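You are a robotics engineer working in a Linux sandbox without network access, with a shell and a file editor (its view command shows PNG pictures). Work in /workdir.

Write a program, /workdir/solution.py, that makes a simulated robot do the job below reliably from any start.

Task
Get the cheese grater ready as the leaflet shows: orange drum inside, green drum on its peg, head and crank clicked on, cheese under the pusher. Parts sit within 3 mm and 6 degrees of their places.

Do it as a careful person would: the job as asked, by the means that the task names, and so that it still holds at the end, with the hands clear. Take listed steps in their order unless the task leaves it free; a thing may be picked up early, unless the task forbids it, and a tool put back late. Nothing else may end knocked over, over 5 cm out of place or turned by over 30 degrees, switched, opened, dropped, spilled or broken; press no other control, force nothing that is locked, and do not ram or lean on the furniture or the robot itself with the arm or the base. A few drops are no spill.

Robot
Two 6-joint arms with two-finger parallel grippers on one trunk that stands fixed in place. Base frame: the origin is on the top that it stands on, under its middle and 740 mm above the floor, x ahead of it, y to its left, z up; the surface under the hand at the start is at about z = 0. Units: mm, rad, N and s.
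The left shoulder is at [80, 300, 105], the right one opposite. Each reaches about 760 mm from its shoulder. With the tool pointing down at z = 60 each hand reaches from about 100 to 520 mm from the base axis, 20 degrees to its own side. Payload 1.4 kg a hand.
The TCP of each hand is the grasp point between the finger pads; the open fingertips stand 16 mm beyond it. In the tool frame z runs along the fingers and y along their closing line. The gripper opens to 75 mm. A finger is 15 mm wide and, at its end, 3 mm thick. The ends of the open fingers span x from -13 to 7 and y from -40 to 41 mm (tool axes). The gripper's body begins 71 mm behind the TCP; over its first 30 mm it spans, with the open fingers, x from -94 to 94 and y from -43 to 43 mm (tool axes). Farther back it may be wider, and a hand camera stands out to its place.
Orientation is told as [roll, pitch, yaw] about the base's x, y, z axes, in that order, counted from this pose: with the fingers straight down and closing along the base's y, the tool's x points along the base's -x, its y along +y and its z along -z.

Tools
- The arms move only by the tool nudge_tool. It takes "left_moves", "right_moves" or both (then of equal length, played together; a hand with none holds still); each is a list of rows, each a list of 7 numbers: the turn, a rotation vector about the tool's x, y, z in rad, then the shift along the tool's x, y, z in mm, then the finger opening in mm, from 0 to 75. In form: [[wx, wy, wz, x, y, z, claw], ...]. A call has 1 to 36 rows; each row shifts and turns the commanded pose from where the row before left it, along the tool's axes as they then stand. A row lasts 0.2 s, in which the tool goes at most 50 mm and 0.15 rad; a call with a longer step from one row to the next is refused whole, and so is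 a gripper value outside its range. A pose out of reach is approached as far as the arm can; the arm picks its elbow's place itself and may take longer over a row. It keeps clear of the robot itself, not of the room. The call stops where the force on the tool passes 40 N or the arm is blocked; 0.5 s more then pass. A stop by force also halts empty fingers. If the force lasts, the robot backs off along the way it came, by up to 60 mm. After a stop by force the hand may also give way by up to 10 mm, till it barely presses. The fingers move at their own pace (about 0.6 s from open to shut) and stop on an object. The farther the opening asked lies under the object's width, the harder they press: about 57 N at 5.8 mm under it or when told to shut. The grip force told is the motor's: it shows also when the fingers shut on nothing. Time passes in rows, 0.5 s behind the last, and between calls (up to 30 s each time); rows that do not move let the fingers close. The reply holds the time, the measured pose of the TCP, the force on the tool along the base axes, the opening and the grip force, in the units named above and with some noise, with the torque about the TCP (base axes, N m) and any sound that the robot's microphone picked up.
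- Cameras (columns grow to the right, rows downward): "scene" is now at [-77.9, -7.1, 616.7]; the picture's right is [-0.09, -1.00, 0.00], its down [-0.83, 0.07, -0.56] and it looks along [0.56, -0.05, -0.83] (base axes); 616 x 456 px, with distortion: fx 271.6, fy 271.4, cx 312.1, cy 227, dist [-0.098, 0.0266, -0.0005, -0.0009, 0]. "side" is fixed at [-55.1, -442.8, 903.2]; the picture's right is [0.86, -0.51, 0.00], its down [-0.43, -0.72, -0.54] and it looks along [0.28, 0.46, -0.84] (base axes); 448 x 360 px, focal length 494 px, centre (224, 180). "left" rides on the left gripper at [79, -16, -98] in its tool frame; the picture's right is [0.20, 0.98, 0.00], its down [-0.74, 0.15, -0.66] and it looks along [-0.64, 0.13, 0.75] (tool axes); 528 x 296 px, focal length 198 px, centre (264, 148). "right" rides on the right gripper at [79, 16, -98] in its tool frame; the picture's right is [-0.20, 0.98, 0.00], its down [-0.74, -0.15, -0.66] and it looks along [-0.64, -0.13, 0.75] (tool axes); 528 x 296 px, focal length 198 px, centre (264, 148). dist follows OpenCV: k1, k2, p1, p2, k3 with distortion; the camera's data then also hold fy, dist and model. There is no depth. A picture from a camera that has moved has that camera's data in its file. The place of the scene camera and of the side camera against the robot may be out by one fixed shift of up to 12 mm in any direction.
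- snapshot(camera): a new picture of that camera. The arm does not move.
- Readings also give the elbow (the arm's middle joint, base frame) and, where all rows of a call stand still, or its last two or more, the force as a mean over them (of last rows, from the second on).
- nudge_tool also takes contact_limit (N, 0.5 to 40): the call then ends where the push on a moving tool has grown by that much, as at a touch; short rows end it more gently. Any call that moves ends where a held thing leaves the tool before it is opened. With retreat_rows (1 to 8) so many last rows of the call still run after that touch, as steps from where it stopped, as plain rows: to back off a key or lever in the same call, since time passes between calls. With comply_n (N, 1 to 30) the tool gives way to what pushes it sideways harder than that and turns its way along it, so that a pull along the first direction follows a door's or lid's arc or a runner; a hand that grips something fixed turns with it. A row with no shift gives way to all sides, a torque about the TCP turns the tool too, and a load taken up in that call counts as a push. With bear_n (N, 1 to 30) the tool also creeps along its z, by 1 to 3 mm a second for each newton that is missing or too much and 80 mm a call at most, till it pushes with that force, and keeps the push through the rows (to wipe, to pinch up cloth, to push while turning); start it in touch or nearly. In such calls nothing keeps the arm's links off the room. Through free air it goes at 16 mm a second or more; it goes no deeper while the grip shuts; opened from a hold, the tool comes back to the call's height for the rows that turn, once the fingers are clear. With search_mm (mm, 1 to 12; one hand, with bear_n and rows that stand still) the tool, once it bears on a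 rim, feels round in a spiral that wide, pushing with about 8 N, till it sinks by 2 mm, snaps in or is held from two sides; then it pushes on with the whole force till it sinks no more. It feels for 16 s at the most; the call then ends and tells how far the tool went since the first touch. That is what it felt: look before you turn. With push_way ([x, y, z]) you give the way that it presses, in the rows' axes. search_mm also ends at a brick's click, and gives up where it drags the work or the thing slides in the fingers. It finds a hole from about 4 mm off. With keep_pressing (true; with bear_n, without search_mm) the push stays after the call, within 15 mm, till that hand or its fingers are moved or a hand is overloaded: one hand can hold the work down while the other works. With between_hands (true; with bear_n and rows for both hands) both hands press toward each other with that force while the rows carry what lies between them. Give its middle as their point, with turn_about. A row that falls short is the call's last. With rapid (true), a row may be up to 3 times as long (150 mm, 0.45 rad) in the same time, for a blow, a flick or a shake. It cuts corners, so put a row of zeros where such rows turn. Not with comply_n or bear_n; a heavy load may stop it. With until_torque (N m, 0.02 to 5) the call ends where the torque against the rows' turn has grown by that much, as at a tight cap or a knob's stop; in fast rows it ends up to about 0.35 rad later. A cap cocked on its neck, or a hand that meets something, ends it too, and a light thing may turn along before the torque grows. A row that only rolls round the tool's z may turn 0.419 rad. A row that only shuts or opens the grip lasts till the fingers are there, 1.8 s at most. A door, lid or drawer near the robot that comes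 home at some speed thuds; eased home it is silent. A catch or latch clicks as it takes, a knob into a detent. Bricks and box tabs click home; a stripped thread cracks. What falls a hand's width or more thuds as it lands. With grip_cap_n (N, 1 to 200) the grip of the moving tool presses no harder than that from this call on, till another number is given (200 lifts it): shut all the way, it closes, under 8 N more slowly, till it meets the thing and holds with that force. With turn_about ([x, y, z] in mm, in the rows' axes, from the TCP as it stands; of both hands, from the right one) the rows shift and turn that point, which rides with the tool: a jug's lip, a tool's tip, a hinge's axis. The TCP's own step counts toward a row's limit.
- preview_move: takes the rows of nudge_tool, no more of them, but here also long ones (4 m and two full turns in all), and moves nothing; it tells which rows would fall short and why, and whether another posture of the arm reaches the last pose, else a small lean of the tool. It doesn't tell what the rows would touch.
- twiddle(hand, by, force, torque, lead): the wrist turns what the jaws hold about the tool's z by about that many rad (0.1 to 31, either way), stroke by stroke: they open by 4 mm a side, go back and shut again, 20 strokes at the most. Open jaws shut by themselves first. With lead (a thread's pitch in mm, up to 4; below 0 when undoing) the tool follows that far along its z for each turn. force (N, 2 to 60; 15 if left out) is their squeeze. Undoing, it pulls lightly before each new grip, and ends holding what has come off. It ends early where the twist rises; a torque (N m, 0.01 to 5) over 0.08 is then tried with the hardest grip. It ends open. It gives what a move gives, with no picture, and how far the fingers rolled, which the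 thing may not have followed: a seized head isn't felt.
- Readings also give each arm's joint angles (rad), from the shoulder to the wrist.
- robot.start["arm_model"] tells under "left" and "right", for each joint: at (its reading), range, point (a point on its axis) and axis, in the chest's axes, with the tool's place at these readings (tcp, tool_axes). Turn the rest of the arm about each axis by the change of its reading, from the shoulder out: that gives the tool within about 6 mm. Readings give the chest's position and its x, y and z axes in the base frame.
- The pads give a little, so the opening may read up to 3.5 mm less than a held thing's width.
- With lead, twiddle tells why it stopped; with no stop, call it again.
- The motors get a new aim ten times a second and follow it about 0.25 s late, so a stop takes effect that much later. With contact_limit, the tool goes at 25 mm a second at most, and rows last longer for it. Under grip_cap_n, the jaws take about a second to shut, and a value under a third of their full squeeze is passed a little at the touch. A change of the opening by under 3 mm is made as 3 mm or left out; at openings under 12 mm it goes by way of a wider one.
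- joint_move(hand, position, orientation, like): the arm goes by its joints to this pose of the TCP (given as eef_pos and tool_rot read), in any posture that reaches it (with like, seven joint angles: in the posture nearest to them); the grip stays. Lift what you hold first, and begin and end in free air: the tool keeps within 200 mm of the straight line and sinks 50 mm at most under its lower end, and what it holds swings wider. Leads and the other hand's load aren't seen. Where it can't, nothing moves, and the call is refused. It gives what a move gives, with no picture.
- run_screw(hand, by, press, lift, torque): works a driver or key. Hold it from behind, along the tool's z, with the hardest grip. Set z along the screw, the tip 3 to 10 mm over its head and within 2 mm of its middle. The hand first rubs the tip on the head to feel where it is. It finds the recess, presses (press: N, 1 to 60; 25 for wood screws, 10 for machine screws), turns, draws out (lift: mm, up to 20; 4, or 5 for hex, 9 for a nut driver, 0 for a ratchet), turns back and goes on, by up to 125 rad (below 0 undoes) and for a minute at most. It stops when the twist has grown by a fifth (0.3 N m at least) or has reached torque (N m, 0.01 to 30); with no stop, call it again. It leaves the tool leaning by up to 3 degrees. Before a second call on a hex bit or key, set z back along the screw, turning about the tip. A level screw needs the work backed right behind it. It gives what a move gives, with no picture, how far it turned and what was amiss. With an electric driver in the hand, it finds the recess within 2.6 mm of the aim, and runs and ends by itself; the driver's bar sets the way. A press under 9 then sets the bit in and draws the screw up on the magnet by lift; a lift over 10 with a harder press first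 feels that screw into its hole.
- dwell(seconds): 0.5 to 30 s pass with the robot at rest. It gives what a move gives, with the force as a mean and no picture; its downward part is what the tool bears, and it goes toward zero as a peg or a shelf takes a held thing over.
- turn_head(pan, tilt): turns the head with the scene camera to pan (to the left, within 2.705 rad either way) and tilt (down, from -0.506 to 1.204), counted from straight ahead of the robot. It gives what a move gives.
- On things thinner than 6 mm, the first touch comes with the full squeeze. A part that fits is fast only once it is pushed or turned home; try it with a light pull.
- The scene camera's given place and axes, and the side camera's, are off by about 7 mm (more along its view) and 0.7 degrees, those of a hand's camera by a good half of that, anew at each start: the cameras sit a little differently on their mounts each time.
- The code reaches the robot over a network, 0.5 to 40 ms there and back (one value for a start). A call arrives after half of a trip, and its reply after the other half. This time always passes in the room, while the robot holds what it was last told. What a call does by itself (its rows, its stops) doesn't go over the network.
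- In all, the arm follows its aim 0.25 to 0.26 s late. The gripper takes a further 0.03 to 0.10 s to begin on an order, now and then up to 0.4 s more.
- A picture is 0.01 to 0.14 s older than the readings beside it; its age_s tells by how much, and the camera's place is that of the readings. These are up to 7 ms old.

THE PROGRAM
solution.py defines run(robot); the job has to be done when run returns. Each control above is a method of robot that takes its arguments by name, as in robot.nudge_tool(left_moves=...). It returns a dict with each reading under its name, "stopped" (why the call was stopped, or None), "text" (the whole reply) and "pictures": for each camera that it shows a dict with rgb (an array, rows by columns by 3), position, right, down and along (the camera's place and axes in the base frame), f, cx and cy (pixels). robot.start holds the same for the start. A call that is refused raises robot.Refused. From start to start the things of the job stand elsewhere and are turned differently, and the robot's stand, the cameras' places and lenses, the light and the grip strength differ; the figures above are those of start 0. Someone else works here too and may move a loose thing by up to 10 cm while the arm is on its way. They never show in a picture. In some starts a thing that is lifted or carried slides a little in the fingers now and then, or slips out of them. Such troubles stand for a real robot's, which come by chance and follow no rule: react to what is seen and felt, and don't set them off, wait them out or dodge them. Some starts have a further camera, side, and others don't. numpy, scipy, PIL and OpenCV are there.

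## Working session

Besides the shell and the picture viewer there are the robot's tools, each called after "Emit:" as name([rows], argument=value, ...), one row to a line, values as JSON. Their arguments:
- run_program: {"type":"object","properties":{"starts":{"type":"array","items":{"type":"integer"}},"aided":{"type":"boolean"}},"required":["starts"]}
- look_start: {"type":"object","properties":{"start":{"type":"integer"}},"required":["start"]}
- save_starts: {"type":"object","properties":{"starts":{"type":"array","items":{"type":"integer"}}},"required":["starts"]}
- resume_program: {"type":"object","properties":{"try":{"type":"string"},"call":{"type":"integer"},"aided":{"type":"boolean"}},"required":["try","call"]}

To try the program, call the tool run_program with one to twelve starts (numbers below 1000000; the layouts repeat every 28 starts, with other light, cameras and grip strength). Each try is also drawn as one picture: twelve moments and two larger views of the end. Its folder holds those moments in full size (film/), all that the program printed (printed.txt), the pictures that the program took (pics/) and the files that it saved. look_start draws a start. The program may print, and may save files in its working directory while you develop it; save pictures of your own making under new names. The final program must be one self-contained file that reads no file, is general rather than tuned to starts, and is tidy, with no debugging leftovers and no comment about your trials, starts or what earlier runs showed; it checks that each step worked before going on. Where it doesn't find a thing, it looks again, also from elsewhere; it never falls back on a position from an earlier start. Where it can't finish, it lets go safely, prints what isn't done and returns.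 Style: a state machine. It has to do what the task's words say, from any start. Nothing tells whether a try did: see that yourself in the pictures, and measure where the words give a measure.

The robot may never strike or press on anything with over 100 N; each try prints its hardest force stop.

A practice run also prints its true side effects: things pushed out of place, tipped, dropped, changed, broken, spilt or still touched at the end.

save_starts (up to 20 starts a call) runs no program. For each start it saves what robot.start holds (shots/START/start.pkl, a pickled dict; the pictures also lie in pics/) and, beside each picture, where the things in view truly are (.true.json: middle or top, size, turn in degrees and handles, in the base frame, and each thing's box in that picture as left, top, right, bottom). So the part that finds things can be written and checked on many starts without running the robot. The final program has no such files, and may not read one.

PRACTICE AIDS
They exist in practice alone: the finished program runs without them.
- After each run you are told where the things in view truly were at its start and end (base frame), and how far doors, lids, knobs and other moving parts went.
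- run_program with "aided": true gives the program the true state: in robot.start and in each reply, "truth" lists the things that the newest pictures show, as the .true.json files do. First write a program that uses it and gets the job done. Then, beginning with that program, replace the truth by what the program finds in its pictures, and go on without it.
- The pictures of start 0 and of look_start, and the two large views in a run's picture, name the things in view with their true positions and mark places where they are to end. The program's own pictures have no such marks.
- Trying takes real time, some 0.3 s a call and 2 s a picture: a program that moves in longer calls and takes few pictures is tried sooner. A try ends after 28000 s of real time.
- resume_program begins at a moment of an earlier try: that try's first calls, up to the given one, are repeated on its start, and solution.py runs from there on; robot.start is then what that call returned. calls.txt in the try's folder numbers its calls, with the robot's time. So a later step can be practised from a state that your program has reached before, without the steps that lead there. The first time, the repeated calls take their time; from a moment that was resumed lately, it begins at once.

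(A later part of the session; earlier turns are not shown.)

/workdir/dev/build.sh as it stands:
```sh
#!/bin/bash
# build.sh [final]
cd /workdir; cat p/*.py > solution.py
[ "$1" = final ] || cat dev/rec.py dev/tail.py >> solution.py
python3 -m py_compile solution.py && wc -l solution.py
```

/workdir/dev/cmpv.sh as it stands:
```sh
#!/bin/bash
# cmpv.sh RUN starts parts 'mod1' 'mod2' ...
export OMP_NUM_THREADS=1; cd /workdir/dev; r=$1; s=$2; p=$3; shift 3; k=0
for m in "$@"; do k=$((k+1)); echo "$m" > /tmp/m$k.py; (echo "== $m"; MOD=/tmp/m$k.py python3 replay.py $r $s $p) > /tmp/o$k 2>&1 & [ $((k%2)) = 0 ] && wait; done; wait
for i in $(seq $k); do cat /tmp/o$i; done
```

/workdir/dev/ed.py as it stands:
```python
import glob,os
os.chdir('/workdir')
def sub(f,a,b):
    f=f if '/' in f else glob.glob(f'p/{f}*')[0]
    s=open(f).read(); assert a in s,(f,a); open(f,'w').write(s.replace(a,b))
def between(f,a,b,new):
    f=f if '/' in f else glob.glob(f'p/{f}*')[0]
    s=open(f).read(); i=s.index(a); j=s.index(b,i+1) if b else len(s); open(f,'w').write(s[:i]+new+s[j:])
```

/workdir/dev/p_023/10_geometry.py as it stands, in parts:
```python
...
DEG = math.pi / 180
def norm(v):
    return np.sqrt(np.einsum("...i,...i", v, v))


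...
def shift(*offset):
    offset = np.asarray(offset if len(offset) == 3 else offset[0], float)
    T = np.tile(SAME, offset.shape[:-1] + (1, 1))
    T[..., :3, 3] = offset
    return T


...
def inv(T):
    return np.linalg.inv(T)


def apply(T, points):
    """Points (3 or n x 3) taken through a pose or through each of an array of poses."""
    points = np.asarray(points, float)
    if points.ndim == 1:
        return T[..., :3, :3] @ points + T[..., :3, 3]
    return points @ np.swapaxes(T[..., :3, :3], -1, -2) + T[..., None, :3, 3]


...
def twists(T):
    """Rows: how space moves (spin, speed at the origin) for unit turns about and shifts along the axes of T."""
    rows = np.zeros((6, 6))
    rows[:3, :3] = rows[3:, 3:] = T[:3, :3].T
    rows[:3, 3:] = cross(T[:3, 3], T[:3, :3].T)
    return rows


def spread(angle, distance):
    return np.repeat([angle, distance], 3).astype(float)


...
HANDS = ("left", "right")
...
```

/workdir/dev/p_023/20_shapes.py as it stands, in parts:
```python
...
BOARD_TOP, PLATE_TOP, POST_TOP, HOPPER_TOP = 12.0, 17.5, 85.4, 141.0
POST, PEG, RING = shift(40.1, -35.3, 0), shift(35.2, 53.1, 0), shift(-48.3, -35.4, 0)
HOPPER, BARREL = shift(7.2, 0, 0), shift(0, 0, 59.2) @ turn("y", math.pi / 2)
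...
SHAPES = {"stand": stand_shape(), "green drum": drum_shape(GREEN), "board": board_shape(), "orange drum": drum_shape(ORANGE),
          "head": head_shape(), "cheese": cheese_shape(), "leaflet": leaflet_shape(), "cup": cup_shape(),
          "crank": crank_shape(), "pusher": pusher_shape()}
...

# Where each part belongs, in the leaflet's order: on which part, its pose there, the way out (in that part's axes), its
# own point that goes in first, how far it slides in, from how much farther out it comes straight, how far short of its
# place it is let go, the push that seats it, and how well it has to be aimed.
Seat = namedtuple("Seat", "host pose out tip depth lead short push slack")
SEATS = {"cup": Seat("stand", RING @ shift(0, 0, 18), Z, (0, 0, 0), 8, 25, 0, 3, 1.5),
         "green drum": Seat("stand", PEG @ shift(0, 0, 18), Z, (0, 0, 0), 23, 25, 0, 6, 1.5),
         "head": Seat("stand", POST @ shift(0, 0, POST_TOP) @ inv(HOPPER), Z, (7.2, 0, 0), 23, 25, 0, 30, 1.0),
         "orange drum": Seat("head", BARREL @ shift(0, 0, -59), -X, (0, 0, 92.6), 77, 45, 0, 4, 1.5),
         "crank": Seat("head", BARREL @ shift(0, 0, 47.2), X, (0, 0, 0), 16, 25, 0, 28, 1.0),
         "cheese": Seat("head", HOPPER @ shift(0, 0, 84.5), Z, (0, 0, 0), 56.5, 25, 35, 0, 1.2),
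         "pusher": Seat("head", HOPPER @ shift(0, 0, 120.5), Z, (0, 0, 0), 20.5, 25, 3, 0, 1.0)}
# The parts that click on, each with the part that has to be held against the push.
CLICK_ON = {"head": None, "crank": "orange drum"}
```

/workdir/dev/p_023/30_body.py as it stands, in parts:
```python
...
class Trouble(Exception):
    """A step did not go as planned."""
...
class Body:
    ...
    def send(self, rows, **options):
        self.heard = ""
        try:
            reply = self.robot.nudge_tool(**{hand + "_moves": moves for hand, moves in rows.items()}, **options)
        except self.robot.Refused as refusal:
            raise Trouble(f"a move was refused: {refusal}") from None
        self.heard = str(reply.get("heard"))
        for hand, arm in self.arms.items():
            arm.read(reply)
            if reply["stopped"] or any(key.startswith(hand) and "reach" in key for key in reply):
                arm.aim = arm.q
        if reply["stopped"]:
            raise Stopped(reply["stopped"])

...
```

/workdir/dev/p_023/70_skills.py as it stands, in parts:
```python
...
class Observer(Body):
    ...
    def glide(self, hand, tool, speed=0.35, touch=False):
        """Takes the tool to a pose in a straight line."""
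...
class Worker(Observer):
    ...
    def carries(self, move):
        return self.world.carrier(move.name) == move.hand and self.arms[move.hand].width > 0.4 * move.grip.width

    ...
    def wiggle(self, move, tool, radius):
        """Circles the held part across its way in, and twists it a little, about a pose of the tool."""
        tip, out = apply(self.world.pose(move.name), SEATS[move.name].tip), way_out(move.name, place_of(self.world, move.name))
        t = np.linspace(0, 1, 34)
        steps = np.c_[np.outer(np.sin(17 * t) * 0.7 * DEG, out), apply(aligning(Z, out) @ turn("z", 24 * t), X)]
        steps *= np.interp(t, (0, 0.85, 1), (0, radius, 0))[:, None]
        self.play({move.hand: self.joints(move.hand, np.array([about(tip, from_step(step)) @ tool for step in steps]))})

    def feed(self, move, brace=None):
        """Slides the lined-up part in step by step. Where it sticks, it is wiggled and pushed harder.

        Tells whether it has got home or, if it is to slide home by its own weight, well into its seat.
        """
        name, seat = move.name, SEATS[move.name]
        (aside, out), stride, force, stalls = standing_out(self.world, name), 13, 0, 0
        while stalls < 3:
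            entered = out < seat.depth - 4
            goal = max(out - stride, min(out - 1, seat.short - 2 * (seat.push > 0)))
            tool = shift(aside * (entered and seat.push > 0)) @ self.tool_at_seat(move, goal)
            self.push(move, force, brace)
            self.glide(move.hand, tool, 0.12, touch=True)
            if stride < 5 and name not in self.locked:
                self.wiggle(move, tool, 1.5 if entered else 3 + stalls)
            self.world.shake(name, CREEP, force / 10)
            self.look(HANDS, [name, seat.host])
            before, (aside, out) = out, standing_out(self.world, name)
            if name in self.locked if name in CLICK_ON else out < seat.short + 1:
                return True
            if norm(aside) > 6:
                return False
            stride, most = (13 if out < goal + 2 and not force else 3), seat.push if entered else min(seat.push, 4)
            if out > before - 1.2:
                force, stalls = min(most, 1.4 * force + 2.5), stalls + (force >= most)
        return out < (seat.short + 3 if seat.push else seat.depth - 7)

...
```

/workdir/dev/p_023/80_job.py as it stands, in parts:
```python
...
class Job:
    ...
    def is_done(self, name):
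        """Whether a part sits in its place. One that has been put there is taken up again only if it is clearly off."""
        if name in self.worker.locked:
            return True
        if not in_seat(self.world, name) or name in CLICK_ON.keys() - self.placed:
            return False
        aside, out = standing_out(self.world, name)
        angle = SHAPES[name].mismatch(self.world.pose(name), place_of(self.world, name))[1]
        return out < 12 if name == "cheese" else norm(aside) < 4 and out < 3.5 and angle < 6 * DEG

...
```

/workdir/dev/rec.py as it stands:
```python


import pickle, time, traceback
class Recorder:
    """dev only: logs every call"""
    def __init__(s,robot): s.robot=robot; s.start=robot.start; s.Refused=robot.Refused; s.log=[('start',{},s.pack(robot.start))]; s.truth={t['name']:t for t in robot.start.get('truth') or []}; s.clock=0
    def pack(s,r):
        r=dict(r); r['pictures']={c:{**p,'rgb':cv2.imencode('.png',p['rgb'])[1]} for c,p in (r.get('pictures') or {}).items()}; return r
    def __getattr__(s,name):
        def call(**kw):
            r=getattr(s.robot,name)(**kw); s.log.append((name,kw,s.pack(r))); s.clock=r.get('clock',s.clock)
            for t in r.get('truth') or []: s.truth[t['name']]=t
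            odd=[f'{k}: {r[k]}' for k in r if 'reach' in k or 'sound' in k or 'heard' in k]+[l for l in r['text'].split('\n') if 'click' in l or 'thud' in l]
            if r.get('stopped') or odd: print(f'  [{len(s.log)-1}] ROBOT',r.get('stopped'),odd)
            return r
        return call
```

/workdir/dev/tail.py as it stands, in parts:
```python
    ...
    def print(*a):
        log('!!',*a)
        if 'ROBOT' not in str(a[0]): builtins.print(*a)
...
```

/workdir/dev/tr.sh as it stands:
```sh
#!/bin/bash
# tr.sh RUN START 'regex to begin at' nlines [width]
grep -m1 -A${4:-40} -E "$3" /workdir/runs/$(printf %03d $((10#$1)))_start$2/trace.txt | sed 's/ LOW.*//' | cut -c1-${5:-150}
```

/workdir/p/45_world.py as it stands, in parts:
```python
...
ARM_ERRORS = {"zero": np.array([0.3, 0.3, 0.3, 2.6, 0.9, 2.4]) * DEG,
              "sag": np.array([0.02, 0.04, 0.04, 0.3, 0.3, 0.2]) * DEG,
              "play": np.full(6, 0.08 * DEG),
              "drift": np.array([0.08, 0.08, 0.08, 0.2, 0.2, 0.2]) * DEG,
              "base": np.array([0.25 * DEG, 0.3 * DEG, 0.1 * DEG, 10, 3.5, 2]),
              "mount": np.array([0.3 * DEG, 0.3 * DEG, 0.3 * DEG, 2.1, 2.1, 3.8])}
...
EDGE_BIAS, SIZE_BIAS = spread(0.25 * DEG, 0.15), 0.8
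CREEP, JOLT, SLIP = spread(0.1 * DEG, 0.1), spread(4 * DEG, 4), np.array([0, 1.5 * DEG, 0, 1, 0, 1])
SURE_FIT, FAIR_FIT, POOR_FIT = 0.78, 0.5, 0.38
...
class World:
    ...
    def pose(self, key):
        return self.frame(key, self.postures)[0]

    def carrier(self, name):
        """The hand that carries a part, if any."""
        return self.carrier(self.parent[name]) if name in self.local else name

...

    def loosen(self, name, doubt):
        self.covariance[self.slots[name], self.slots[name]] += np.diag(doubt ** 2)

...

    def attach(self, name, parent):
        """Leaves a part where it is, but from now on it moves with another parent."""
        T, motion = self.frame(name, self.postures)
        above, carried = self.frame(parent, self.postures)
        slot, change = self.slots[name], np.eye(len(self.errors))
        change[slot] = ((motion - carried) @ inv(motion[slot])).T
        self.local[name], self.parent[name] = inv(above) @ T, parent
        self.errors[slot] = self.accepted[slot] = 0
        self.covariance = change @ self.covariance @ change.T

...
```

```bash
cd /workdir; cat > solution.py <<'E'
def run(robot):
    def go(tag, **k):
        r = robot.nudge_tool(**k)
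        print(tag, r["left_eef_pos"][2], r["left_ft_force"][2], r["right_eef_pos"][2], r["right_ft_force"][2], (r["stopped"] or "")[:150])
        return r
    row = lambda y=0, z=0: [0, 0, 0, 0, y, z, 0]
    go("aside", left_moves=[row(y=35)] * 3, right_moves=[row(y=-35)] * 3)
    go("low", left_moves=[row(z=25)] * 4, right_moves=[row(z=20)] * 4)
    for both in (False, True):
        go("left presses", left_moves=[row(z=3)] * 8)
        go("right stop", right_moves=[row(z=3)] * 36, **({"left_moves": [row()] * 36} if both else {}))
        go("left still", left_moves=[row()] * 3)
        go("left up 8", left_moves=[row(z=-4)] * 2)
        go("left up 8", left_moves=[row(z=-4)] * 2)
        go("right up 20", right_moves=[row(z=-10)] * 2)
        go("left down 8", left_moves=[row(z=4)] * 2)
E
```

```text
(no output)
```

Emit:
run_program(starts=[0], aided=true)

```text
start 0: the program ran to its end; ended at 31 s after 16 calls; force stops 2, the hardest at 41 N; side effects: none; picture: runs/024_start0/film.png
truly, at the start (base frame, mm): grater stand middle [312.0, -101.0, 66.0], turned -89.0 degrees; catch cup middle [372.0, 94.0, 41.0], turned -171.0 degrees; coarse drum middle [111.0, 163.0, 28.0], turned -92.0 degrees; fine drum middle [411.0, -242.0, 73.0], turned -91.0 degrees; cheddar cube middle [153.0, -139.0, 18.0], turned -12.0 degrees; food pusher middle [365.0, 246.0, 44.0], turned 110.0 degrees; grater head middle [270.0, 95.0, 83.0], turned -89.0 degrees; grater crank middle [204.0, -303.0, 35.0], turned -27.0 degrees; short beech board middle [332.0, -101.0, 6.0], turned -89.0 degrees; cheese grater leaflet middle [613.0, -153.0, 133.0], turned -88.0 degrees
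truly, at the end (base frame, mm): grater stand middle [312.0, -101.0, 66.0], turned -89.0 degrees; catch cup middle [372.0, 94.0, 41.0], turned -171.0 degrees; coarse drum middle [111.0, 163.0, 28.0], turned -92.0 degrees; fine drum middle [411.0, -242.0, 73.0], turned -91.0 degrees; cheddar cube middle [153.0, -139.0, 18.0], turned -12.0 degrees; food pusher middle [365.0, 245.0, 44.0], turned 110.0 degrees; grater head middle [270.0, 95.0, 83.0], turned -89.0 degrees; grater crank middle [204.0, -303.0, 35.0], turned -27.0 degrees; short beech board middle [332.0, -101.0, 6.0], turned -89.0 degrees; cheese grater leaflet middle [613.0, -153.0, 133.0], turned -88.0 degrees
aside 124.2 -1.3 126.5 -3.1 
low 31.4 1.4 52.5 1.3 
left presses 14.8 7.9 52.4 1.0 
right stop 15.9 0.0 29.6 1.3 stopped in row 35 (right hand): the force on the tool passed its limit at 41 N (the readings are from after the stop); the commanded pose is now the m
left still 15.8 0.3 28.7 1.2 
left up 8 17.3 -0.9 28.6 1.6 
left up 8 23.7 -2.2 28.6 1.7 
right up 20 24.1 -1.6 35.0 -1.8 
left down 8 22.1 0.9 35.1 -0.9 
left presses 14.5 9.6 35.2 -1.5 
right stop 16.0 0.6 29.5 1.6 stopped in row 33 (right hand): the force on the tool passed its limit at 41 N (the readings are from after the stop); the commanded pose is now the m
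left still 15.9 0.4 28.4 2.1 
left up 8 17.3 -1.3 28.3 1.7 
left up 8 23.8 -1.8 28.2 1.2 
right up 20 23.9 -1.6 34.0 -2.3 
left down 8 21.7 0.4 33.9 -1.5
```

```bash
cd /workdir; for d in runs/023_start* runs/022_start0; do echo -n "${d##*start}: "; grep -E 'push [0-9]|ROBOT|TAKE.*True' $d/trace.txt | sed -E 's/TAKE.*cpu=[0-9]+ (....).*/\n  \1/; s/ +push / /; s/.*heard: (....).*/ \1/; s/.*ROBOT (.{30}).*/ \1/' | tr -d '\n' | cut -c1-330; echo; done
```

```text
17:   cup   gree  head 2.5 6.0 6.0 10.9 17.8 snap  oran  cran 2.5 6.0 10.9 snap  chee  push

2:   cup   gree  head 2.5 6.0 6.0 10.9 17.8 snap  oran  cran 2.5 6.0 10.9 17.8 snap 2.5 4.0 4.0  chee  push

20:   cup   cup   gree  head 2.5 6.0 6.0 10.9 17.8 snap  oran  oran  cran 2.5 6.0 10.9 17.8 snap  chee  push

5:   cup   gree  head 2.5 6.0 6.0 10.9 17.8 snap  oran  cran 2.5 6.0 10.9 17.8 snap 2.5  chee  push

8:   cup   gree  head 2.5 2.5 6.0 6.0 10.9 10.9 17.8 snap  oran 2.5 2.5 2.5 2.5 2.5 2.5 2.5 2.5 2.5 2.5 2.5  cran 2.5 6.0 6.0 10.9 17.8 snap 2.5 4.0 4.0 4.0  chee  push

9:   cup   gree  head 2.5 6.0 6.0 10.9 17.8 snap  oran 2.5 4.0 4.0 4.0 2.5 4.0 4.0 4.0 2.5 4.0 4.0 4.0  cran 2.5 6.0 10.9 17.8 snap  chee  chee None ["left hand out of reach,  push

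0:   cup   gree  head 2.5 2.5 6.0 6.0 10.9 17.8 snap  oran  oran  cran 2.5 2.5 6.0 10.9 17.8 27.4 snap  chee  push
```

```bash
cd /workdir/dev; cat > e1.py <<'E'
from ed import *
sub('30','''            if reply["stopped"] or any(key.startswith(hand) and "reach" in key for key in reply):
                arm.aim = arm.q
''','''            if reply["stopped"] or any(key.startswith(hand) and "reach" in key for key in reply):
                arm.aim, arm.goal, arm.force_now = arm.q, arm.q, np.zeros(3)
''')
sub('70','''            self.glide(move.hand, tool, 0.12, touch=True)
            if stride < 5 and name not in self.locked:
                self.wiggle(move, tool, 1.5 if entered else 3 + stalls)
''','''            with suppress(Stopped):
                self.glide(move.hand, tool, 0.12, touch=True)
                if stride < 5 and name not in self.locked:
                    self.wiggle(move, tool, 1.5 if entered else 3 + stalls)
            if not self.carries(move):
                raise Trouble(f"the {name} has slipped out of the fingers")
''')
sub('70','''            if name in self.locked if name in CLICK_ON else out < seat.short + 1:
''','''            if name in self.locked if name in CLICK_ON else out < seat.short + 1 and (seat.push or norm(aside) < 1.3):
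''')
sub('20','HOPPER @ shift(0, 0, 84.5)','HOPPER @ shift(-0.6, 0, 84.5)')
E
python3 e1.py; ./tr.sh 23 9 'TAKE.*orange.*True' 75 | grep -v ' head \| ft '
```

```text
TAKE [185] t=325 cpu=46 orange drum left seated=True cost 1.5 w58 at(-6.3 0.0 -1.9) z(0.1 0.6 -0.8)->(0.0 -0.6 -0.8) (316.6 350.3 30.4)->(302.3 11.5 1
  [188] orange drum 0.69/213 err(2.1 7.7 0.4) dyaw 0.0 tilt 92.0/91
  [190] orange drum 0.68/251 err(0.7 8.5 -3.5) dyaw 0.0 tilt 95.6/91
  [192] orange drum 0.66/235 err(-1.2 9.4 -8.7) dyaw 0.0 tilt 100.3/91
  [194] orange drum 0.51/271 err(-1.3 9.3 -8.6) dyaw 0.0 tilt 100.1/91
  [195] claw left 0 -> 56.1 force 59.2
  [197] orange drum 0.52/248 err(0.0 10.3 -6.2) dyaw 0.0 tilt 97.9/91
FIT [197] t=343 cpu=47
  [202] orange drum 0.61/394 aside(-2.2 0.5 9.5) out 131.6 ang 3.4 TRUE(30.4 126.5 6.3) err(6.9 6.7 1.0) dyaw 0.0 tilt 86.6/86
    line up
  [205] orange drum 0.67/377 aside(-0.4 0.1 -1.1) out 88.9 ang 0.2 TRUE(22.4 84.5 -2.7) err(6.1 7.0 1.6) dyaw 0.0 tilt 89.8/90
  [208] orange drum 0.69/375 aside(-0.4 0.1 0.5) out 86.4 ang 0.3 TRUE(21.4 82.5 -0.7) err(6.4 6.6 1.2) dyaw 0.0 tilt 89.8/90
  [211] orange drum 0.70/340 aside(0.7 -0.2 -0.3) out 76.2 ang 0.7 TRUE(19.4 72.5 -1.7) err(5.7 6.6 1.8) dyaw 0.0 tilt 90.2/90
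  [215] orange drum 0.71/325 aside(-0.1 0.0 -0.2) out 72.9 ang 0.2 TRUE(17.4 69.5 -1.7) err(6.2 6.6 1.8) dyaw 0.0 tilt 89.9/90
  [218] orange drum 0.74/288 aside(-0.5 0.1 -0.5) out 60.9 ang 0.3 TRUE(14.4 58.5 -1.7) err(5.7 6.2 1.7) dyaw 0.0 tilt 89.9/90
  [221] orange drum 0.74/270 aside(-0.6 0.2 -0.6) out 47.2 ang 0.4 TRUE(10.4 44.5 -1.7) err(6.1 7.0 1.8) dyaw 0.0 tilt 90.0/90
  [224] orange drum 0.75/260 aside(-0.6 0.1 -0.7) out 34.5 ang 0.6 TRUE(7.4 32.5 -1.7) err(5.8 6.8 1.8) dyaw 0.0 tilt 90.1/90
  [227] orange drum 0.74/253 aside(-0.0 0.0 -0.9) out 23.1 ang 0.5 TRUE(4.4 21.5 -1.7) err(6.6 6.6 1.7) dyaw 0.0 tilt 90.0/90
  [230] orange drum 0.75/243 aside(1.4 -0.4 0.2) out 9.9 ang 0.5 TRUE(3.4 8.5 -0.7) err(5.8 6.6 1.7) dyaw 0.0 tilt 89.6/90
  [233] orange drum 0.76/239 aside(0.8 -0.2 -0.2) out 4.1 ang 1.0 TRUE(1.4 3.5 -0.7) err(6.4 6.2 1.9) dyaw 0.0 tilt 90.5/91
  [237] orange drum 0.74/238 aside(0.2 -0.0 -0.3) out 3.9 ang 0.5 TRUE(1.4 3.5 -0.7) err(5.8 6.0 1.7) dyaw 0.0 tilt 90.5/91
    push 2.5
  [241] orange drum 0.76/239 aside(0.0 -0.0 0.4) out 3.6 ang 0.4 TRUE(0.4 3.5 -0.7) err(6.4 6.6 2.5) dyaw 0.0 tilt 90.5/91
    push 4.0
  [245] orange drum 0.76/240 aside(-0.6 0.1 1.2) out 4.4 ang 0.6 TRUE(0.4 3.5 0.3) err(5.7 7.1 2.5) dyaw 0.0 tilt 90.5/91
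    push 4.0
  [249] orange drum 0.74/240 aside(-0.4 0.1 1.4) out 4.1 ang 0.3 TRUE(-0.7 3.5 1.3) err(6.4 6.6 2.2) dyaw 0.0 tilt 91.3/92
    push 4.0
  [253] orange drum 0.73/237 aside(-0.2 0.0 1.3) out 3.8 ang 0.6 TRUE(0.3 3.5 0.3) err(5.7 7.1 2.4) dyaw 0.0 tilt 91.8/92
    line up
  [257] orange drum 0.68/379 aside(-1.6 0.4 -0.9) out 85.9 ang 0.6 TRUE(18.3 83.5 1.3) err(5.5 7.2 2.4) dyaw 0.0 tilt 92.0/92
  [260] orange drum 0.68/376 aside(-0.4 0.1 -0.4) out 86.4 ang 0.2 TRUE(19.3 83.5 1.3) err(5.8 7.3 2.6) dyaw 0.0 tilt 91.5/92
  [263] orange drum 0.66/356 aside(1.7 -0.4 -1.3) out 78.0 ang 0.7 TRUE(19.3 75.5 0.3) err(5.8 6.5 2.5) dyaw 0.0 tilt 91.7/92
  [267] orange drum 0.68/325 aside(-0.0 0.0 -0.1) out 74.1 ang 0.4 TRUE(17.3 71.5 1.3) err(5.5 7.1 2.3) dyaw 0.0 tilt 91.1/91
  [270] orange drum 0.75/288 aside(-0.5 0.1 -0.4) out 61.2 ang 0.4 TRUE(13.3 59.5 0.3) err(6.0 6.7 2.7) dyaw 0.0 tilt 91.2/91
  [273] orange drum 0.74/274 aside(0.1 -0.0 -0.5) out 49.2 ang 0.5 TRUE(11.3 47.5 0.3) err(5.7 6.9 2.3) dyaw 0.0 tilt 91.1/91
  [276] orange drum 0.75/265 aside(0.6 -0.1 -0.1) out 36.3 ang 0.5 TRUE(9.3 34.5 0.3) err(5.2 7.2 2.4) dyaw 0.0 tilt 91.0/91
  [279] orange drum 0.76/253 aside(0.5 -0.1 -0.5) out 23.7 ang 0.6 TRUE(5.3 22.5 -0.7) err(6.1 7.1 2.8) dyaw 0.0 tilt 91.1/91
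  [282] orange drum 0.73/247 aside(0.4 -0.1 -0.3) out 12.7 ang 0.5 TRUE(3.3 11.5 -0.7) err(5.5 6.5 2.6) dyaw 0.0 tilt 90.9/91
  [286] orange drum 0.74/243 aside(0.8 -0.2 -0.2) out 8.2 ang 0.2 TRUE(1.3 6.5 -0.7) err(6.1 7.1 2.8) dyaw 0.0 tilt 91.1/92
  [289] orange drum 0.74/243 aside(1.1 -0.3 0.5) out 6.7 ang 1.1 TRUE(1.3 6.5 0.3) err(5.5 6.6 2.9) dyaw 0.0 tilt 91.8/93
```

```bash
cd /workdir/dev; ./tr.sh 23 9 '\[289\] orange' 85 130| grep -v ' head \| ft '; export OMP_NUM_THREADS=1; RAW=1.6 python3 rlib.py 23 9 237:orange:90
```

```text
  [289] orange drum 0.74/243 aside(1.1 -0.3 0.5) out 6.7 ang 1.1 TRUE(1.3 6.5 0.3) err(5.5 6.6 2.9) dyaw 0.0 tilt 91.8/93
  [293] orange drum 0.73/240 aside(0.1 -0.0 1.1) out 4.7 ang 0.3 TRUE(1.3 3.5 0.3) err(5.5 6.8 2.9) dyaw 0.0 tilt 90.9/92
  [296] orange drum 0.75/240 aside(0.9 -0.2 0.6) out 4.5 ang 0.8 TRUE(1.3 4.5 0.3) err(5.8 6.5 2.7) dyaw 0.0 tilt 91.5/92
    push 2.5
  [300] orange drum 0.73/241 aside(-0.1 -0.0 1.5) out 4.0 ang 0.3 TRUE(-0.7 3.5 0.3) err(6.2 7.0 3.3) dyaw 0.0 tilt 91.1/92
    push 4.0
  [304] orange drum 0.75/242 aside(-0.3 0.0 1.5) out 3.7 ang 0.1 TRUE(0.3 4.5 -0.7) err(5.7 6.6 3.5) dyaw 0.0 tilt 91.4/92
    push 4.0
  [308] orange drum 0.74/240 aside(-0.0 -0.0 1.3) out 3.7 ang 0.1 TRUE(0.3 3.5 -0.7) err(5.8 7.4 3.4) dyaw 0.0 tilt 91.7/92
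    push 4.0
  [312] orange drum 0.74/242 aside(-0.0 -0.0 1.6) out 3.7 ang 0.1 TRUE(0.3 3.5 0.3) err(5.8 7.1 2.8) dyaw 0.0 tilt 91.6/92
    line up
  [316] orange drum 0.72/355 aside(0.9 -0.1 -5.2) out 85.2 ang 1.7 TRUE(21.3 81.5 -3.7) err(5.5 7.9 2.3) dyaw 0.0 tilt 91.4/91
  [319] orange drum 0.67/362 aside(0.3 0.0 -2.7) out 87.6 ang 0.1 TRUE(20.3 84.5 -0.7) err(5.6 7.5 2.1) dyaw 0.0 tilt 91.7/92
  [322] orange drum 0.67/358 aside(0.3 -0.1 2.1) out 84.4 ang 0.3 TRUE(19.3 81.5 3.3) err(5.8 7.2 2.6) dyaw 0.0 tilt 91.5/92
  [325] orange drum 0.67/359 aside(1.7 -0.5 2.3) out 83.1 ang 0.4 TRUE(20.3 79.5 3.3) err(5.8 7.6 2.8) dyaw 0.0 tilt 91.6/92
  [328] orange drum 0.68/360 aside(0.4 -0.1 1.4) out 83.4 ang 0.1 TRUE(19.3 80.5 3.3) err(5.7 7.1 2.0) dyaw 0.0 tilt 91.8/92
  [331] orange drum 0.71/291 aside(-0.4 0.1 0.8) out 72.0 ang 0.2 TRUE(16.3 69.5 2.3) err(5.3 7.2 2.1) dyaw 0.0 tilt 91.9/92
  [334] orange drum 0.73/268 aside(-1.1 0.3 0.2) out 60.8 ang 0.2 TRUE(12.3 58.5 1.3) err(6.0 7.5 2.1) dyaw 0.0 tilt 91.8/92
  [337] orange drum 0.76/257 aside(0.0 -0.0 0.0) out 48.1 ang 0.3 TRUE(10.3 46.5 0.3) err(6.0 6.9 2.5) dyaw 0.0 tilt 91.8/92
  [340] orange drum 0.76/250 aside(-0.4 0.1 -0.5) out 35.8 ang 0.5 TRUE(7.3 34.5 -0.7) err(5.8 7.1 2.7) dyaw 0.0 tilt 92.0/92
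  [343] orange drum 0.74/242 aside(-0.5 0.1 -0.2) out 23.4 ang 0.3 TRUE(4.3 22.5 -0.7) err(5.8 7.1 2.6) dyaw 0.0 tilt 91.8/92
  [346] orange drum 0.73/230 aside(0.8 -0.2 0.6) out 10.4 ang 0.3 TRUE(2.3 9.5 0.3) err(5.9 7.1 2.0) dyaw 0.0 tilt 91.7/92
  [349] orange drum 0.76/226 aside(1.3 -0.3 -0.4) out 2.5 ang 0.7 TRUE(1.3 2.5 -0.7) err(5.6 6.3 2.1) dyaw 0.0 tilt 92.4/93
  [353] orange drum 0.75/226 aside(1.3 -0.3 -0.7) out 2.6 ang 0.6 TRUE(1.3 2.5 -0.7) err(5.5 6.4 1.8) dyaw 0.0 tilt 92.3/92
    push 2.5
  [357] orange drum 0.78/225 aside(0.9 -0.2 -0.1) out 2.4 ang 0.2 TRUE(1.3 1.5 -0.7) err(5.2 7.2 2.2) dyaw 0.0 tilt 92.1/92
    push 4.0
  [361] orange drum 0.77/225 aside(0.5 -0.1 -0.2) out 2.1 ang 0.4 TRUE(0.3 2.5 -0.7) err(5.4 6.9 2.3) dyaw 0.0 tilt 92.4/92
    push 4.0
  [365] orange drum 0.78/227 aside(0.7 -0.1 -0.8) out 1.9 ang 0.5 TRUE(1.3 2.5 -0.7) err(5.2 6.6 1.7) dyaw 0.0 tilt 92.5/93
    push 4.0
  [369] orange drum 0.79/228 aside(0.7 -0.1 -0.3) out 1.8 ang 0.4 TRUE(0.3 1.5 -0.7) err(6.0 7.2 2.2) dyaw 0.0 tilt 92.5/93
RELEASE [370] t=599 cpu=71
  [372] claw left 62 -> 61.5 force 0.1
  [373] claw left 75 -> 74.5 force 0.1
  [376] orange drum 0.81/213 aside(0.9 -0.2 -0.5) out 2.5 ang 0.7 TRUE(0.3 2.5 -1.7) err(6.2 6.8 2.6) dyaw 0.0 tilt 91.8/92
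CHOOSE [376] t=604 cpu=71
TAKE [376] t=604 cpu=71 crank right seated=True cost 3.2 w26 at(-3.7 0.0 19.7) z(-0.2 -0.4 -0.9)->(0.2 0.9 -0.4) (277.5 -330.6 13.
  [380] crank 0.90/94 err(6.9 6.5 1.8) dyaw 0.1 tilt 0.9/0
  [382] crank 0.89/146 err(7.2 6.6 2.6) dyaw -0.0 tilt 1.3/0
  [384] crank 0.91/147 err(7.2 6.7 2.8) dyaw -0.1 tilt 1.6/0
  [385] claw right 0 -> 24.6 force 59.6
  [387] crank 0.89/132 err(7.4 6.8 4.2) dyaw 0.1 tilt 2.4/0
FIT [387] t=625 cpu=73
  [389] orange drum 0.77/53 aside(0.9 -0.2 -0.6) out 2.3 ang 0.7 TRUE(0.3 2.5 -1.7) err(5.7 7.2 2.6) dyaw 0.0 tilt 91.7/92
```

View /workdir/dev/v.png

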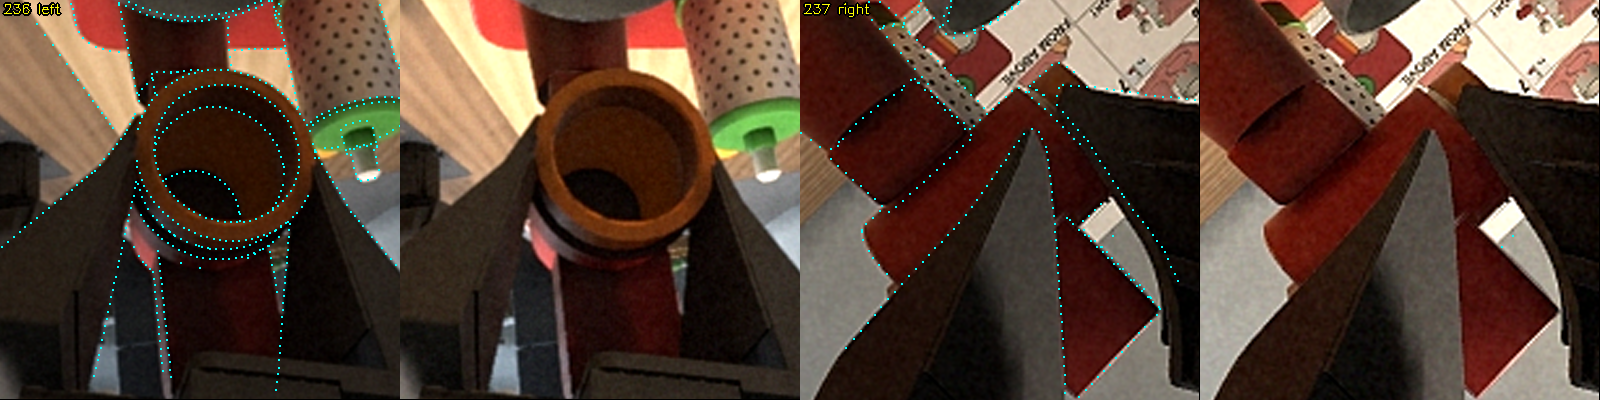

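```bash
cd /workdir/dev; export OMP_NUM_THREADS=1; RAW=1.3 python3 rlib.py 23 9 188:orange:80 190:orange:80 192:orange:80 194:orange:80; grep -h -B1 'claw .* 0 ->' ../runs/023_*/trace.txt | grep tilt | grep -v stand | awk '{print}' | sed -E 's/aside.*err/err/' | cut -c1-100 | sort -k2,3 | head -70
```

```text
  [503] cheese 0.71/100 err(6.5 5.4 0.4) dyaw 0.1 tilt 0.7/0
  [438] cheese 0.73/112 err(-0.7 -3.6 0.1) dyaw 0.6 tilt 2.3/0
  [390] cheese 0.87/80 err(3.8 -1.9 -0.9) dyaw -0.1 tilt 0.7/0 LOW right:0.21/148 board:0.10/45
  [480] cheese 0.89/82 err(1.8 -2.8 -1.6) dyaw -1.6 tilt 20.4/17
  [339] cheese 0.92/81 err(3.0 3.5 -0.8) dyaw -0.2 tilt 0.6/0
  [451] cheese 0.94/73 err(2.7 -0.4 0.3) dyaw 2.4 tilt 17.3/18
  [272] crank 0.80/96 err(2.5 2.9 0.9) dyaw -0.5 tilt 1.3/0
  [394] crank 0.86/177 err(-0.6 0.7 2.2) dyaw -0.0 tilt 1.0/0
  [309] crank 0.87/165 err(4.1 0.8 3.5) dyaw 0.2 tilt 1.9/0 LOW right:0.18/150
  [339] crank 0.89/149 err(-0.7 -0.5 1.5) dyaw -0.6 tilt 0.5/0
  [357] crank 0.90/148 err(-1.2 -0.6 3.7) dyaw 0.2 tilt 1.1/0
  [384] crank 0.91/147 err(7.2 6.7 2.8) dyaw -0.1 tilt 1.6/0
  [385] crank 0.92/119 err(3.1 1.2 2.8) dyaw 0.1 tilt 2.1/0
  [41] cup 0.82/239 err(1.8 6.2 0.4) dyaw 0.0 tilt 0.1/0
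  [61] cup 0.85/247 err(5.0 2.6 -0.1) dyaw 0.0 tilt 0.2/0
  [60] cup 0.86/234 err(5.2 8.2 0.7) dyaw 0.0 tilt 0.0/0
  [37] cup 0.86/292 err(-1.6 2.4 0.7) dyaw 0.0 tilt 0.4/0
  [105] cup 0.87/244 err(5.3 3.6 0.8) dyaw 0.0 tilt 0.3/0
  [105] cup 0.88/285 err(1.5 3.0 0.9) dyaw 0.0 tilt 0.2/0 LOW pusher:0.35/61
  [88] cup 0.91/283 err(0.0 1.9 1.1) dyaw 0.0 tilt 0.4/0 LOW pusher:0.19/63
  [102] cup 0.94/292 err(1.8 -0.3 1.8) dyaw 0.0 tilt 0.3/0
  [127] green drum 0.66/316 err(0.9 0.4 0.3) dyaw 0.0 tilt 0.4/0
  [135] green drum 0.76/341 err(-0.1 1.0 0.7) dyaw 0.0 tilt 0.4/0
  [136] green drum 0.70/291 err(3.5 1.4 0.1) dyaw 0.0 tilt 0.1/0
  [140] green drum 0.69/313 err(5.3 0.8 -0.5) dyaw 0.0 tilt 0.3/0 LOW right:0.13/148
  [80] green drum 0.69/310 err(3.2 3.2 0.2) dyaw 0.0 tilt 0.2/0
  [98] green drum 0.73/316 err(6.4 5.8 0.4) dyaw 0.0 tilt 0.4/0
  [170] head 0.57/271 err(-0.9 4.0 -0.5) dyaw -148.4 tilt 90.3/90
  [41] head 0.77/320 err(-0.8 0.6 0.6) dyaw -0.2 tilt 1.5/0
  [189] head 0.78/280 err(-0.6 -0.2 1.1) dyaw -13.0 tilt 89.8/90
  [135] head 0.81/301 err(4.6 6.9 0.7) dyaw 0.6 tilt 0.4/0
  [169] head 0.81/313 err(0.7 -0.5 0.5) dyaw 0.1 tilt 1.8/0
  [118] head 0.83/219 err(1.1 5.2 0.2) dyaw 0.4 tilt 0.3/0
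  [172] head 0.84/251 err(4.8 4.0 0.3) dyaw -0.1 tilt 0.3/0
  [41] head 0.84/356 err(3.3 2.9 -0.7) dyaw -0.1 tilt 0.7/0
  [218] head 0.85/298 err(4.6 1.6 0.9) dyaw 0.1 tilt 1.0/0
  [198] head 0.86/305 err(4.7 1.5 0.6) dyaw -0.1 tilt 80.5/81
  [174] head 0.90/310 err(-0.1 0.2 1.8) dyaw -0.3 tilt 80.5/81
  [184] orange drum 0.76/336 err(0.3 4.8 1.2) dyaw 0.0 tilt 0.3/0
  [194] orange drum 0.51/271 err(-1.3 9.3 -8.6) dyaw 0.0 tilt 100.1/91
  [204] orange drum 0.61/246 err(-0.5 5.7 1.5) dyaw 0.0 tilt 0.3/0
  [226] orange drum 0.68/268 err(0.1 6.0 1.3) dyaw 0.0 tilt 91.5/91
  [235] orange drum 0.73/240 err(4.2 4.4 0.7) dyaw 0.0 tilt 0.5/0 LOW right:0.08/149 cup:0.26/44
  [235] orange drum 0.74/255 err(0.1 1.6 1.1) dyaw 0.0 tilt 0.3/0
  [255] orange drum 0.80/247 err(4.4 1.8 1.1) dyaw 0.0 tilt 92.0/91
  [256] orange drum 0.64/298 err(-1.0 -0.9 2.6) dyaw 0.0 tilt 90.1/91
  [276] orange drum 0.73/237 err(0.1 3.8 1.1) dyaw 0.0 tilt 0.3/0 LOW left:0.39/146
  [280] orange drum 0.70/254 err(-0.1 3.9 -2.2) dyaw 0.0 tilt 95.4/91
  [283] orange drum 0.78/257 err(2.1 4.4 1.9) dyaw 0.0 tilt 89.3/90
  [294] orange drum 0.71/215 err(-3.4 2.1 1.5) dyaw 0.0 tilt 0.5/0 LOW right:0.40/153
  [296] orange drum 0.89/137 err(0.4 2.8 1.3) dyaw 0.0 tilt 91.8/91
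  [315] orange drum 0.64/263 err(0.4 1.2 -0.8) dyaw 0.0 tilt 93.0/91
  [317] orange drum 0.79/247 err(4.6 3.9 2.6) dyaw 0.0 tilt 89.8/90
  [339] orange drum 0.76/253 err(1.3 3.1 4.0) dyaw 0.0 tilt 88.4/90
  [364] orange drum 0.72/256 err(0.2 1.8 1.3) dyaw 0.0 tilt 90.9/90
  [394] orange drum 0.75/256 err(2.0 2.4 2.0) dyaw 0.0 tilt 90.1/90
  [395] orange drum 0.69/101 err(5.1 8.0 2.7) dyaw 0.0 tilt 91.6/92
  [401] orange drum 0.76/254 err(-0.3 1.4 3.5) dyaw 0.0 tilt 89.9/91
  [492] pusher 0.40/184 err(-0.8 4.1 -0.2) dyaw 0.3 tilt 1.0/0
  [477] pusher 0.46/186 err(6.4 0.2 0.6) dyaw 0.1 tilt 0.3/0 LOW right:0.12/143
  [384] pusher 0.52/231 err(0.2 3.8 0.6) dyaw -16.4 tilt 85.3/85
  [455] pusher 0.54/126 err(7.4 -3.2 1.5) dyaw -0.3 tilt 83.4/85 LOW right:0.08/150
  [514] pusher 0.56/179 err(-0.4 2.4 1.9) dyaw -1.1 tilt 0.8/0
  [543] pusher 0.66/213 err(2.6 5.4 1.5) dyaw -1.0 tilt 89.2/85
  [478] pusher 0.70/157 err(0.1 3.5 -4.4) dyaw 1.5 tilt 0.2/0
  [432] pusher 0.73/168 err(4.2 2.8 0.6) dyaw 0.8 tilt 82.4/85 LOW right:0.25/149
  [561] pusher 0.75/234 err(2.5 7.7 1.0) dyaw 0.1 tilt 87.3/85
  [56] pusher 0.77/158 err(-2.6 1.5 -0.7) dyaw 0.8 tilt 0.1/0
```

View /workdir/dev/v.png

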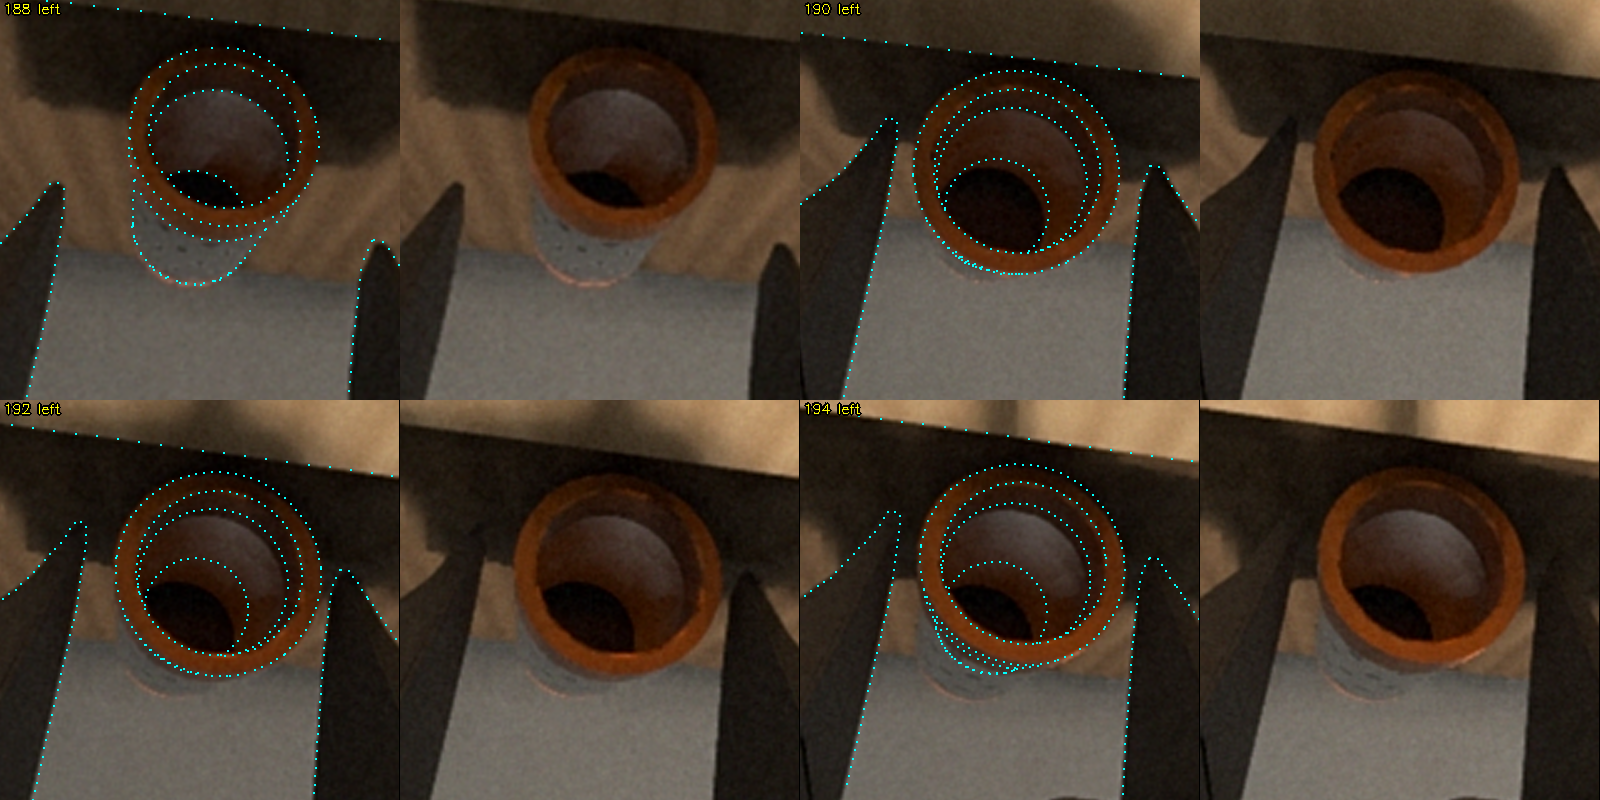

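```bash
cd /workdir/dev; cat > e1.py <<'E'
from ed import *
between('45','    def loosen(','    def attach(','''    def loosen(self, key, doubt, axes=None):
        """Adds doubt to six of the numbers. That of a part may be given along other axes than its own."""
        ways = np.diag(doubt)
        if axes is not None:
            ways = ways @ twists(axes) @ inv(twists(self.pose(key) @ shift(SHAPES[key].mesh.centre)))
        self.covariance[self.slots[key], self.slots[key]] += ways.T @ ways

    def shake(self, name, doubt, slip):
        """Allows for a part having moved and, if it is held, having slid and swivelled between the fingers."""
        self.loosen(name, doubt)
        if self.parent[name] in HANDS:
            self.loosen(name, slip * SLIP, self.pose(self.parent[name]))

    def jolt(self, name):
        """Allows for a part having been knocked. One that lies on the table then slides along it."""
        if self.parent[name]:
            self.shake(name, JOLT, 4)
        else:
            self.loosen(name, SLIDE, shift(apply(self.pose(name), SHAPES[name].mesh.centre)))
        if self.carrier(name):
            self.loosen((self.carrier(name), "drift"), 3 * ARM_ERRORS["drift"])

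''')
sub('45','CREEP, JOLT, SLIP = spread(0.1 * DEG, 0.1), spread(4 * DEG, 4), np.array([0, 1.5 * DEG, 0, 1, 0, 1])',
'''CREEP, JOLT = spread(0.1 * DEG, 0.1), spread(4 * DEG, 4)
SLIP, SLIDE = np.array([0, 1.5 * DEG, 0, 1, 0, 1]), np.array([0.6 * DEG, 0.6 * DEG, 4 * DEG, 4, 4, 1.5])''')
between('20','# Where each part belongs','# The parts that click','''# Where each part belongs, in the leaflet's order: on which part, its pose there, the way out (in that part's axes), its
# own point that goes in first, how far it slides in, from how much farther out it comes straight, how far short of its
# place it is let go, how far short it may be left, the push that seats it, and how well it has to be aimed.
Seat = namedtuple("Seat", "host pose out tip depth lead short near push slack")
SEATS = {"cup": Seat("stand", RING @ shift(0, 0, 18), Z, (0, 0, 0), 8, 25, 0, 3.5, 3, 1.5),
         "green drum": Seat("stand", PEG @ shift(0, 0, 18), Z, (0, 0, 0), 23, 25, 0, 3.5, 6, 1.5),
         "head": Seat("stand", POST @ shift(0, 0, POST_TOP) @ inv(HOPPER), Z, (7.2, 0, 0), 23, 25, 0, 3, 30, 1.0),
         "orange drum": Seat("head", BARREL @ shift(0, 0, -59), -X, (0, 0, 92.6), 77, 45, 0, 7, 4, 1.5),
         "crank": Seat("head", BARREL @ shift(0, 0, 47.2), X, (0, 0, 0), 16, 25, 0, 3, 28, 1.0),
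         "cheese": Seat("head", HOPPER @ shift(-0.6, 0, 84.5), Z, (0, 0, 0), 56.5, 25, 35, 12, 0, 1.2),
         "pusher": Seat("head", HOPPER @ shift(0, 0, 120.5), Z, (0, 0, 0), 20.5, 25, 3, 3.5, 0, 1.0)}
''')
sub('70','return out < (seat.short + 3 if seat.push else seat.depth - 7)','return out < (seat.near - 0.5 if seat.push else seat.depth - 7)')
sub('80','return out < 12 if name == "cheese" else norm(aside) < 4 and out < 3.5 and angle < 6 * DEG','return out < SEATS[name].near and (name == "cheese" or norm(aside) < 4 and angle < 6 * DEG)')
E
python3 e1.py; Q=1 ./cmpv.sh 23 2,5,8,9,17,20 ora,pus,che pass; ./build.sh
```

```text
== pass
orange drum  mean [0.25 0.66 0.49 0.73 0.6 ] rms [0.7  0.74 0.86]
cheese       mean [0.39 0.24 0.56 0.75 0.48] rms [0.65 0.65 0.75]
pusher       mean [0.27 0.29 0.   0.62 0.54] rms [0.78 0.54 0.46]
2127 solution.py
```

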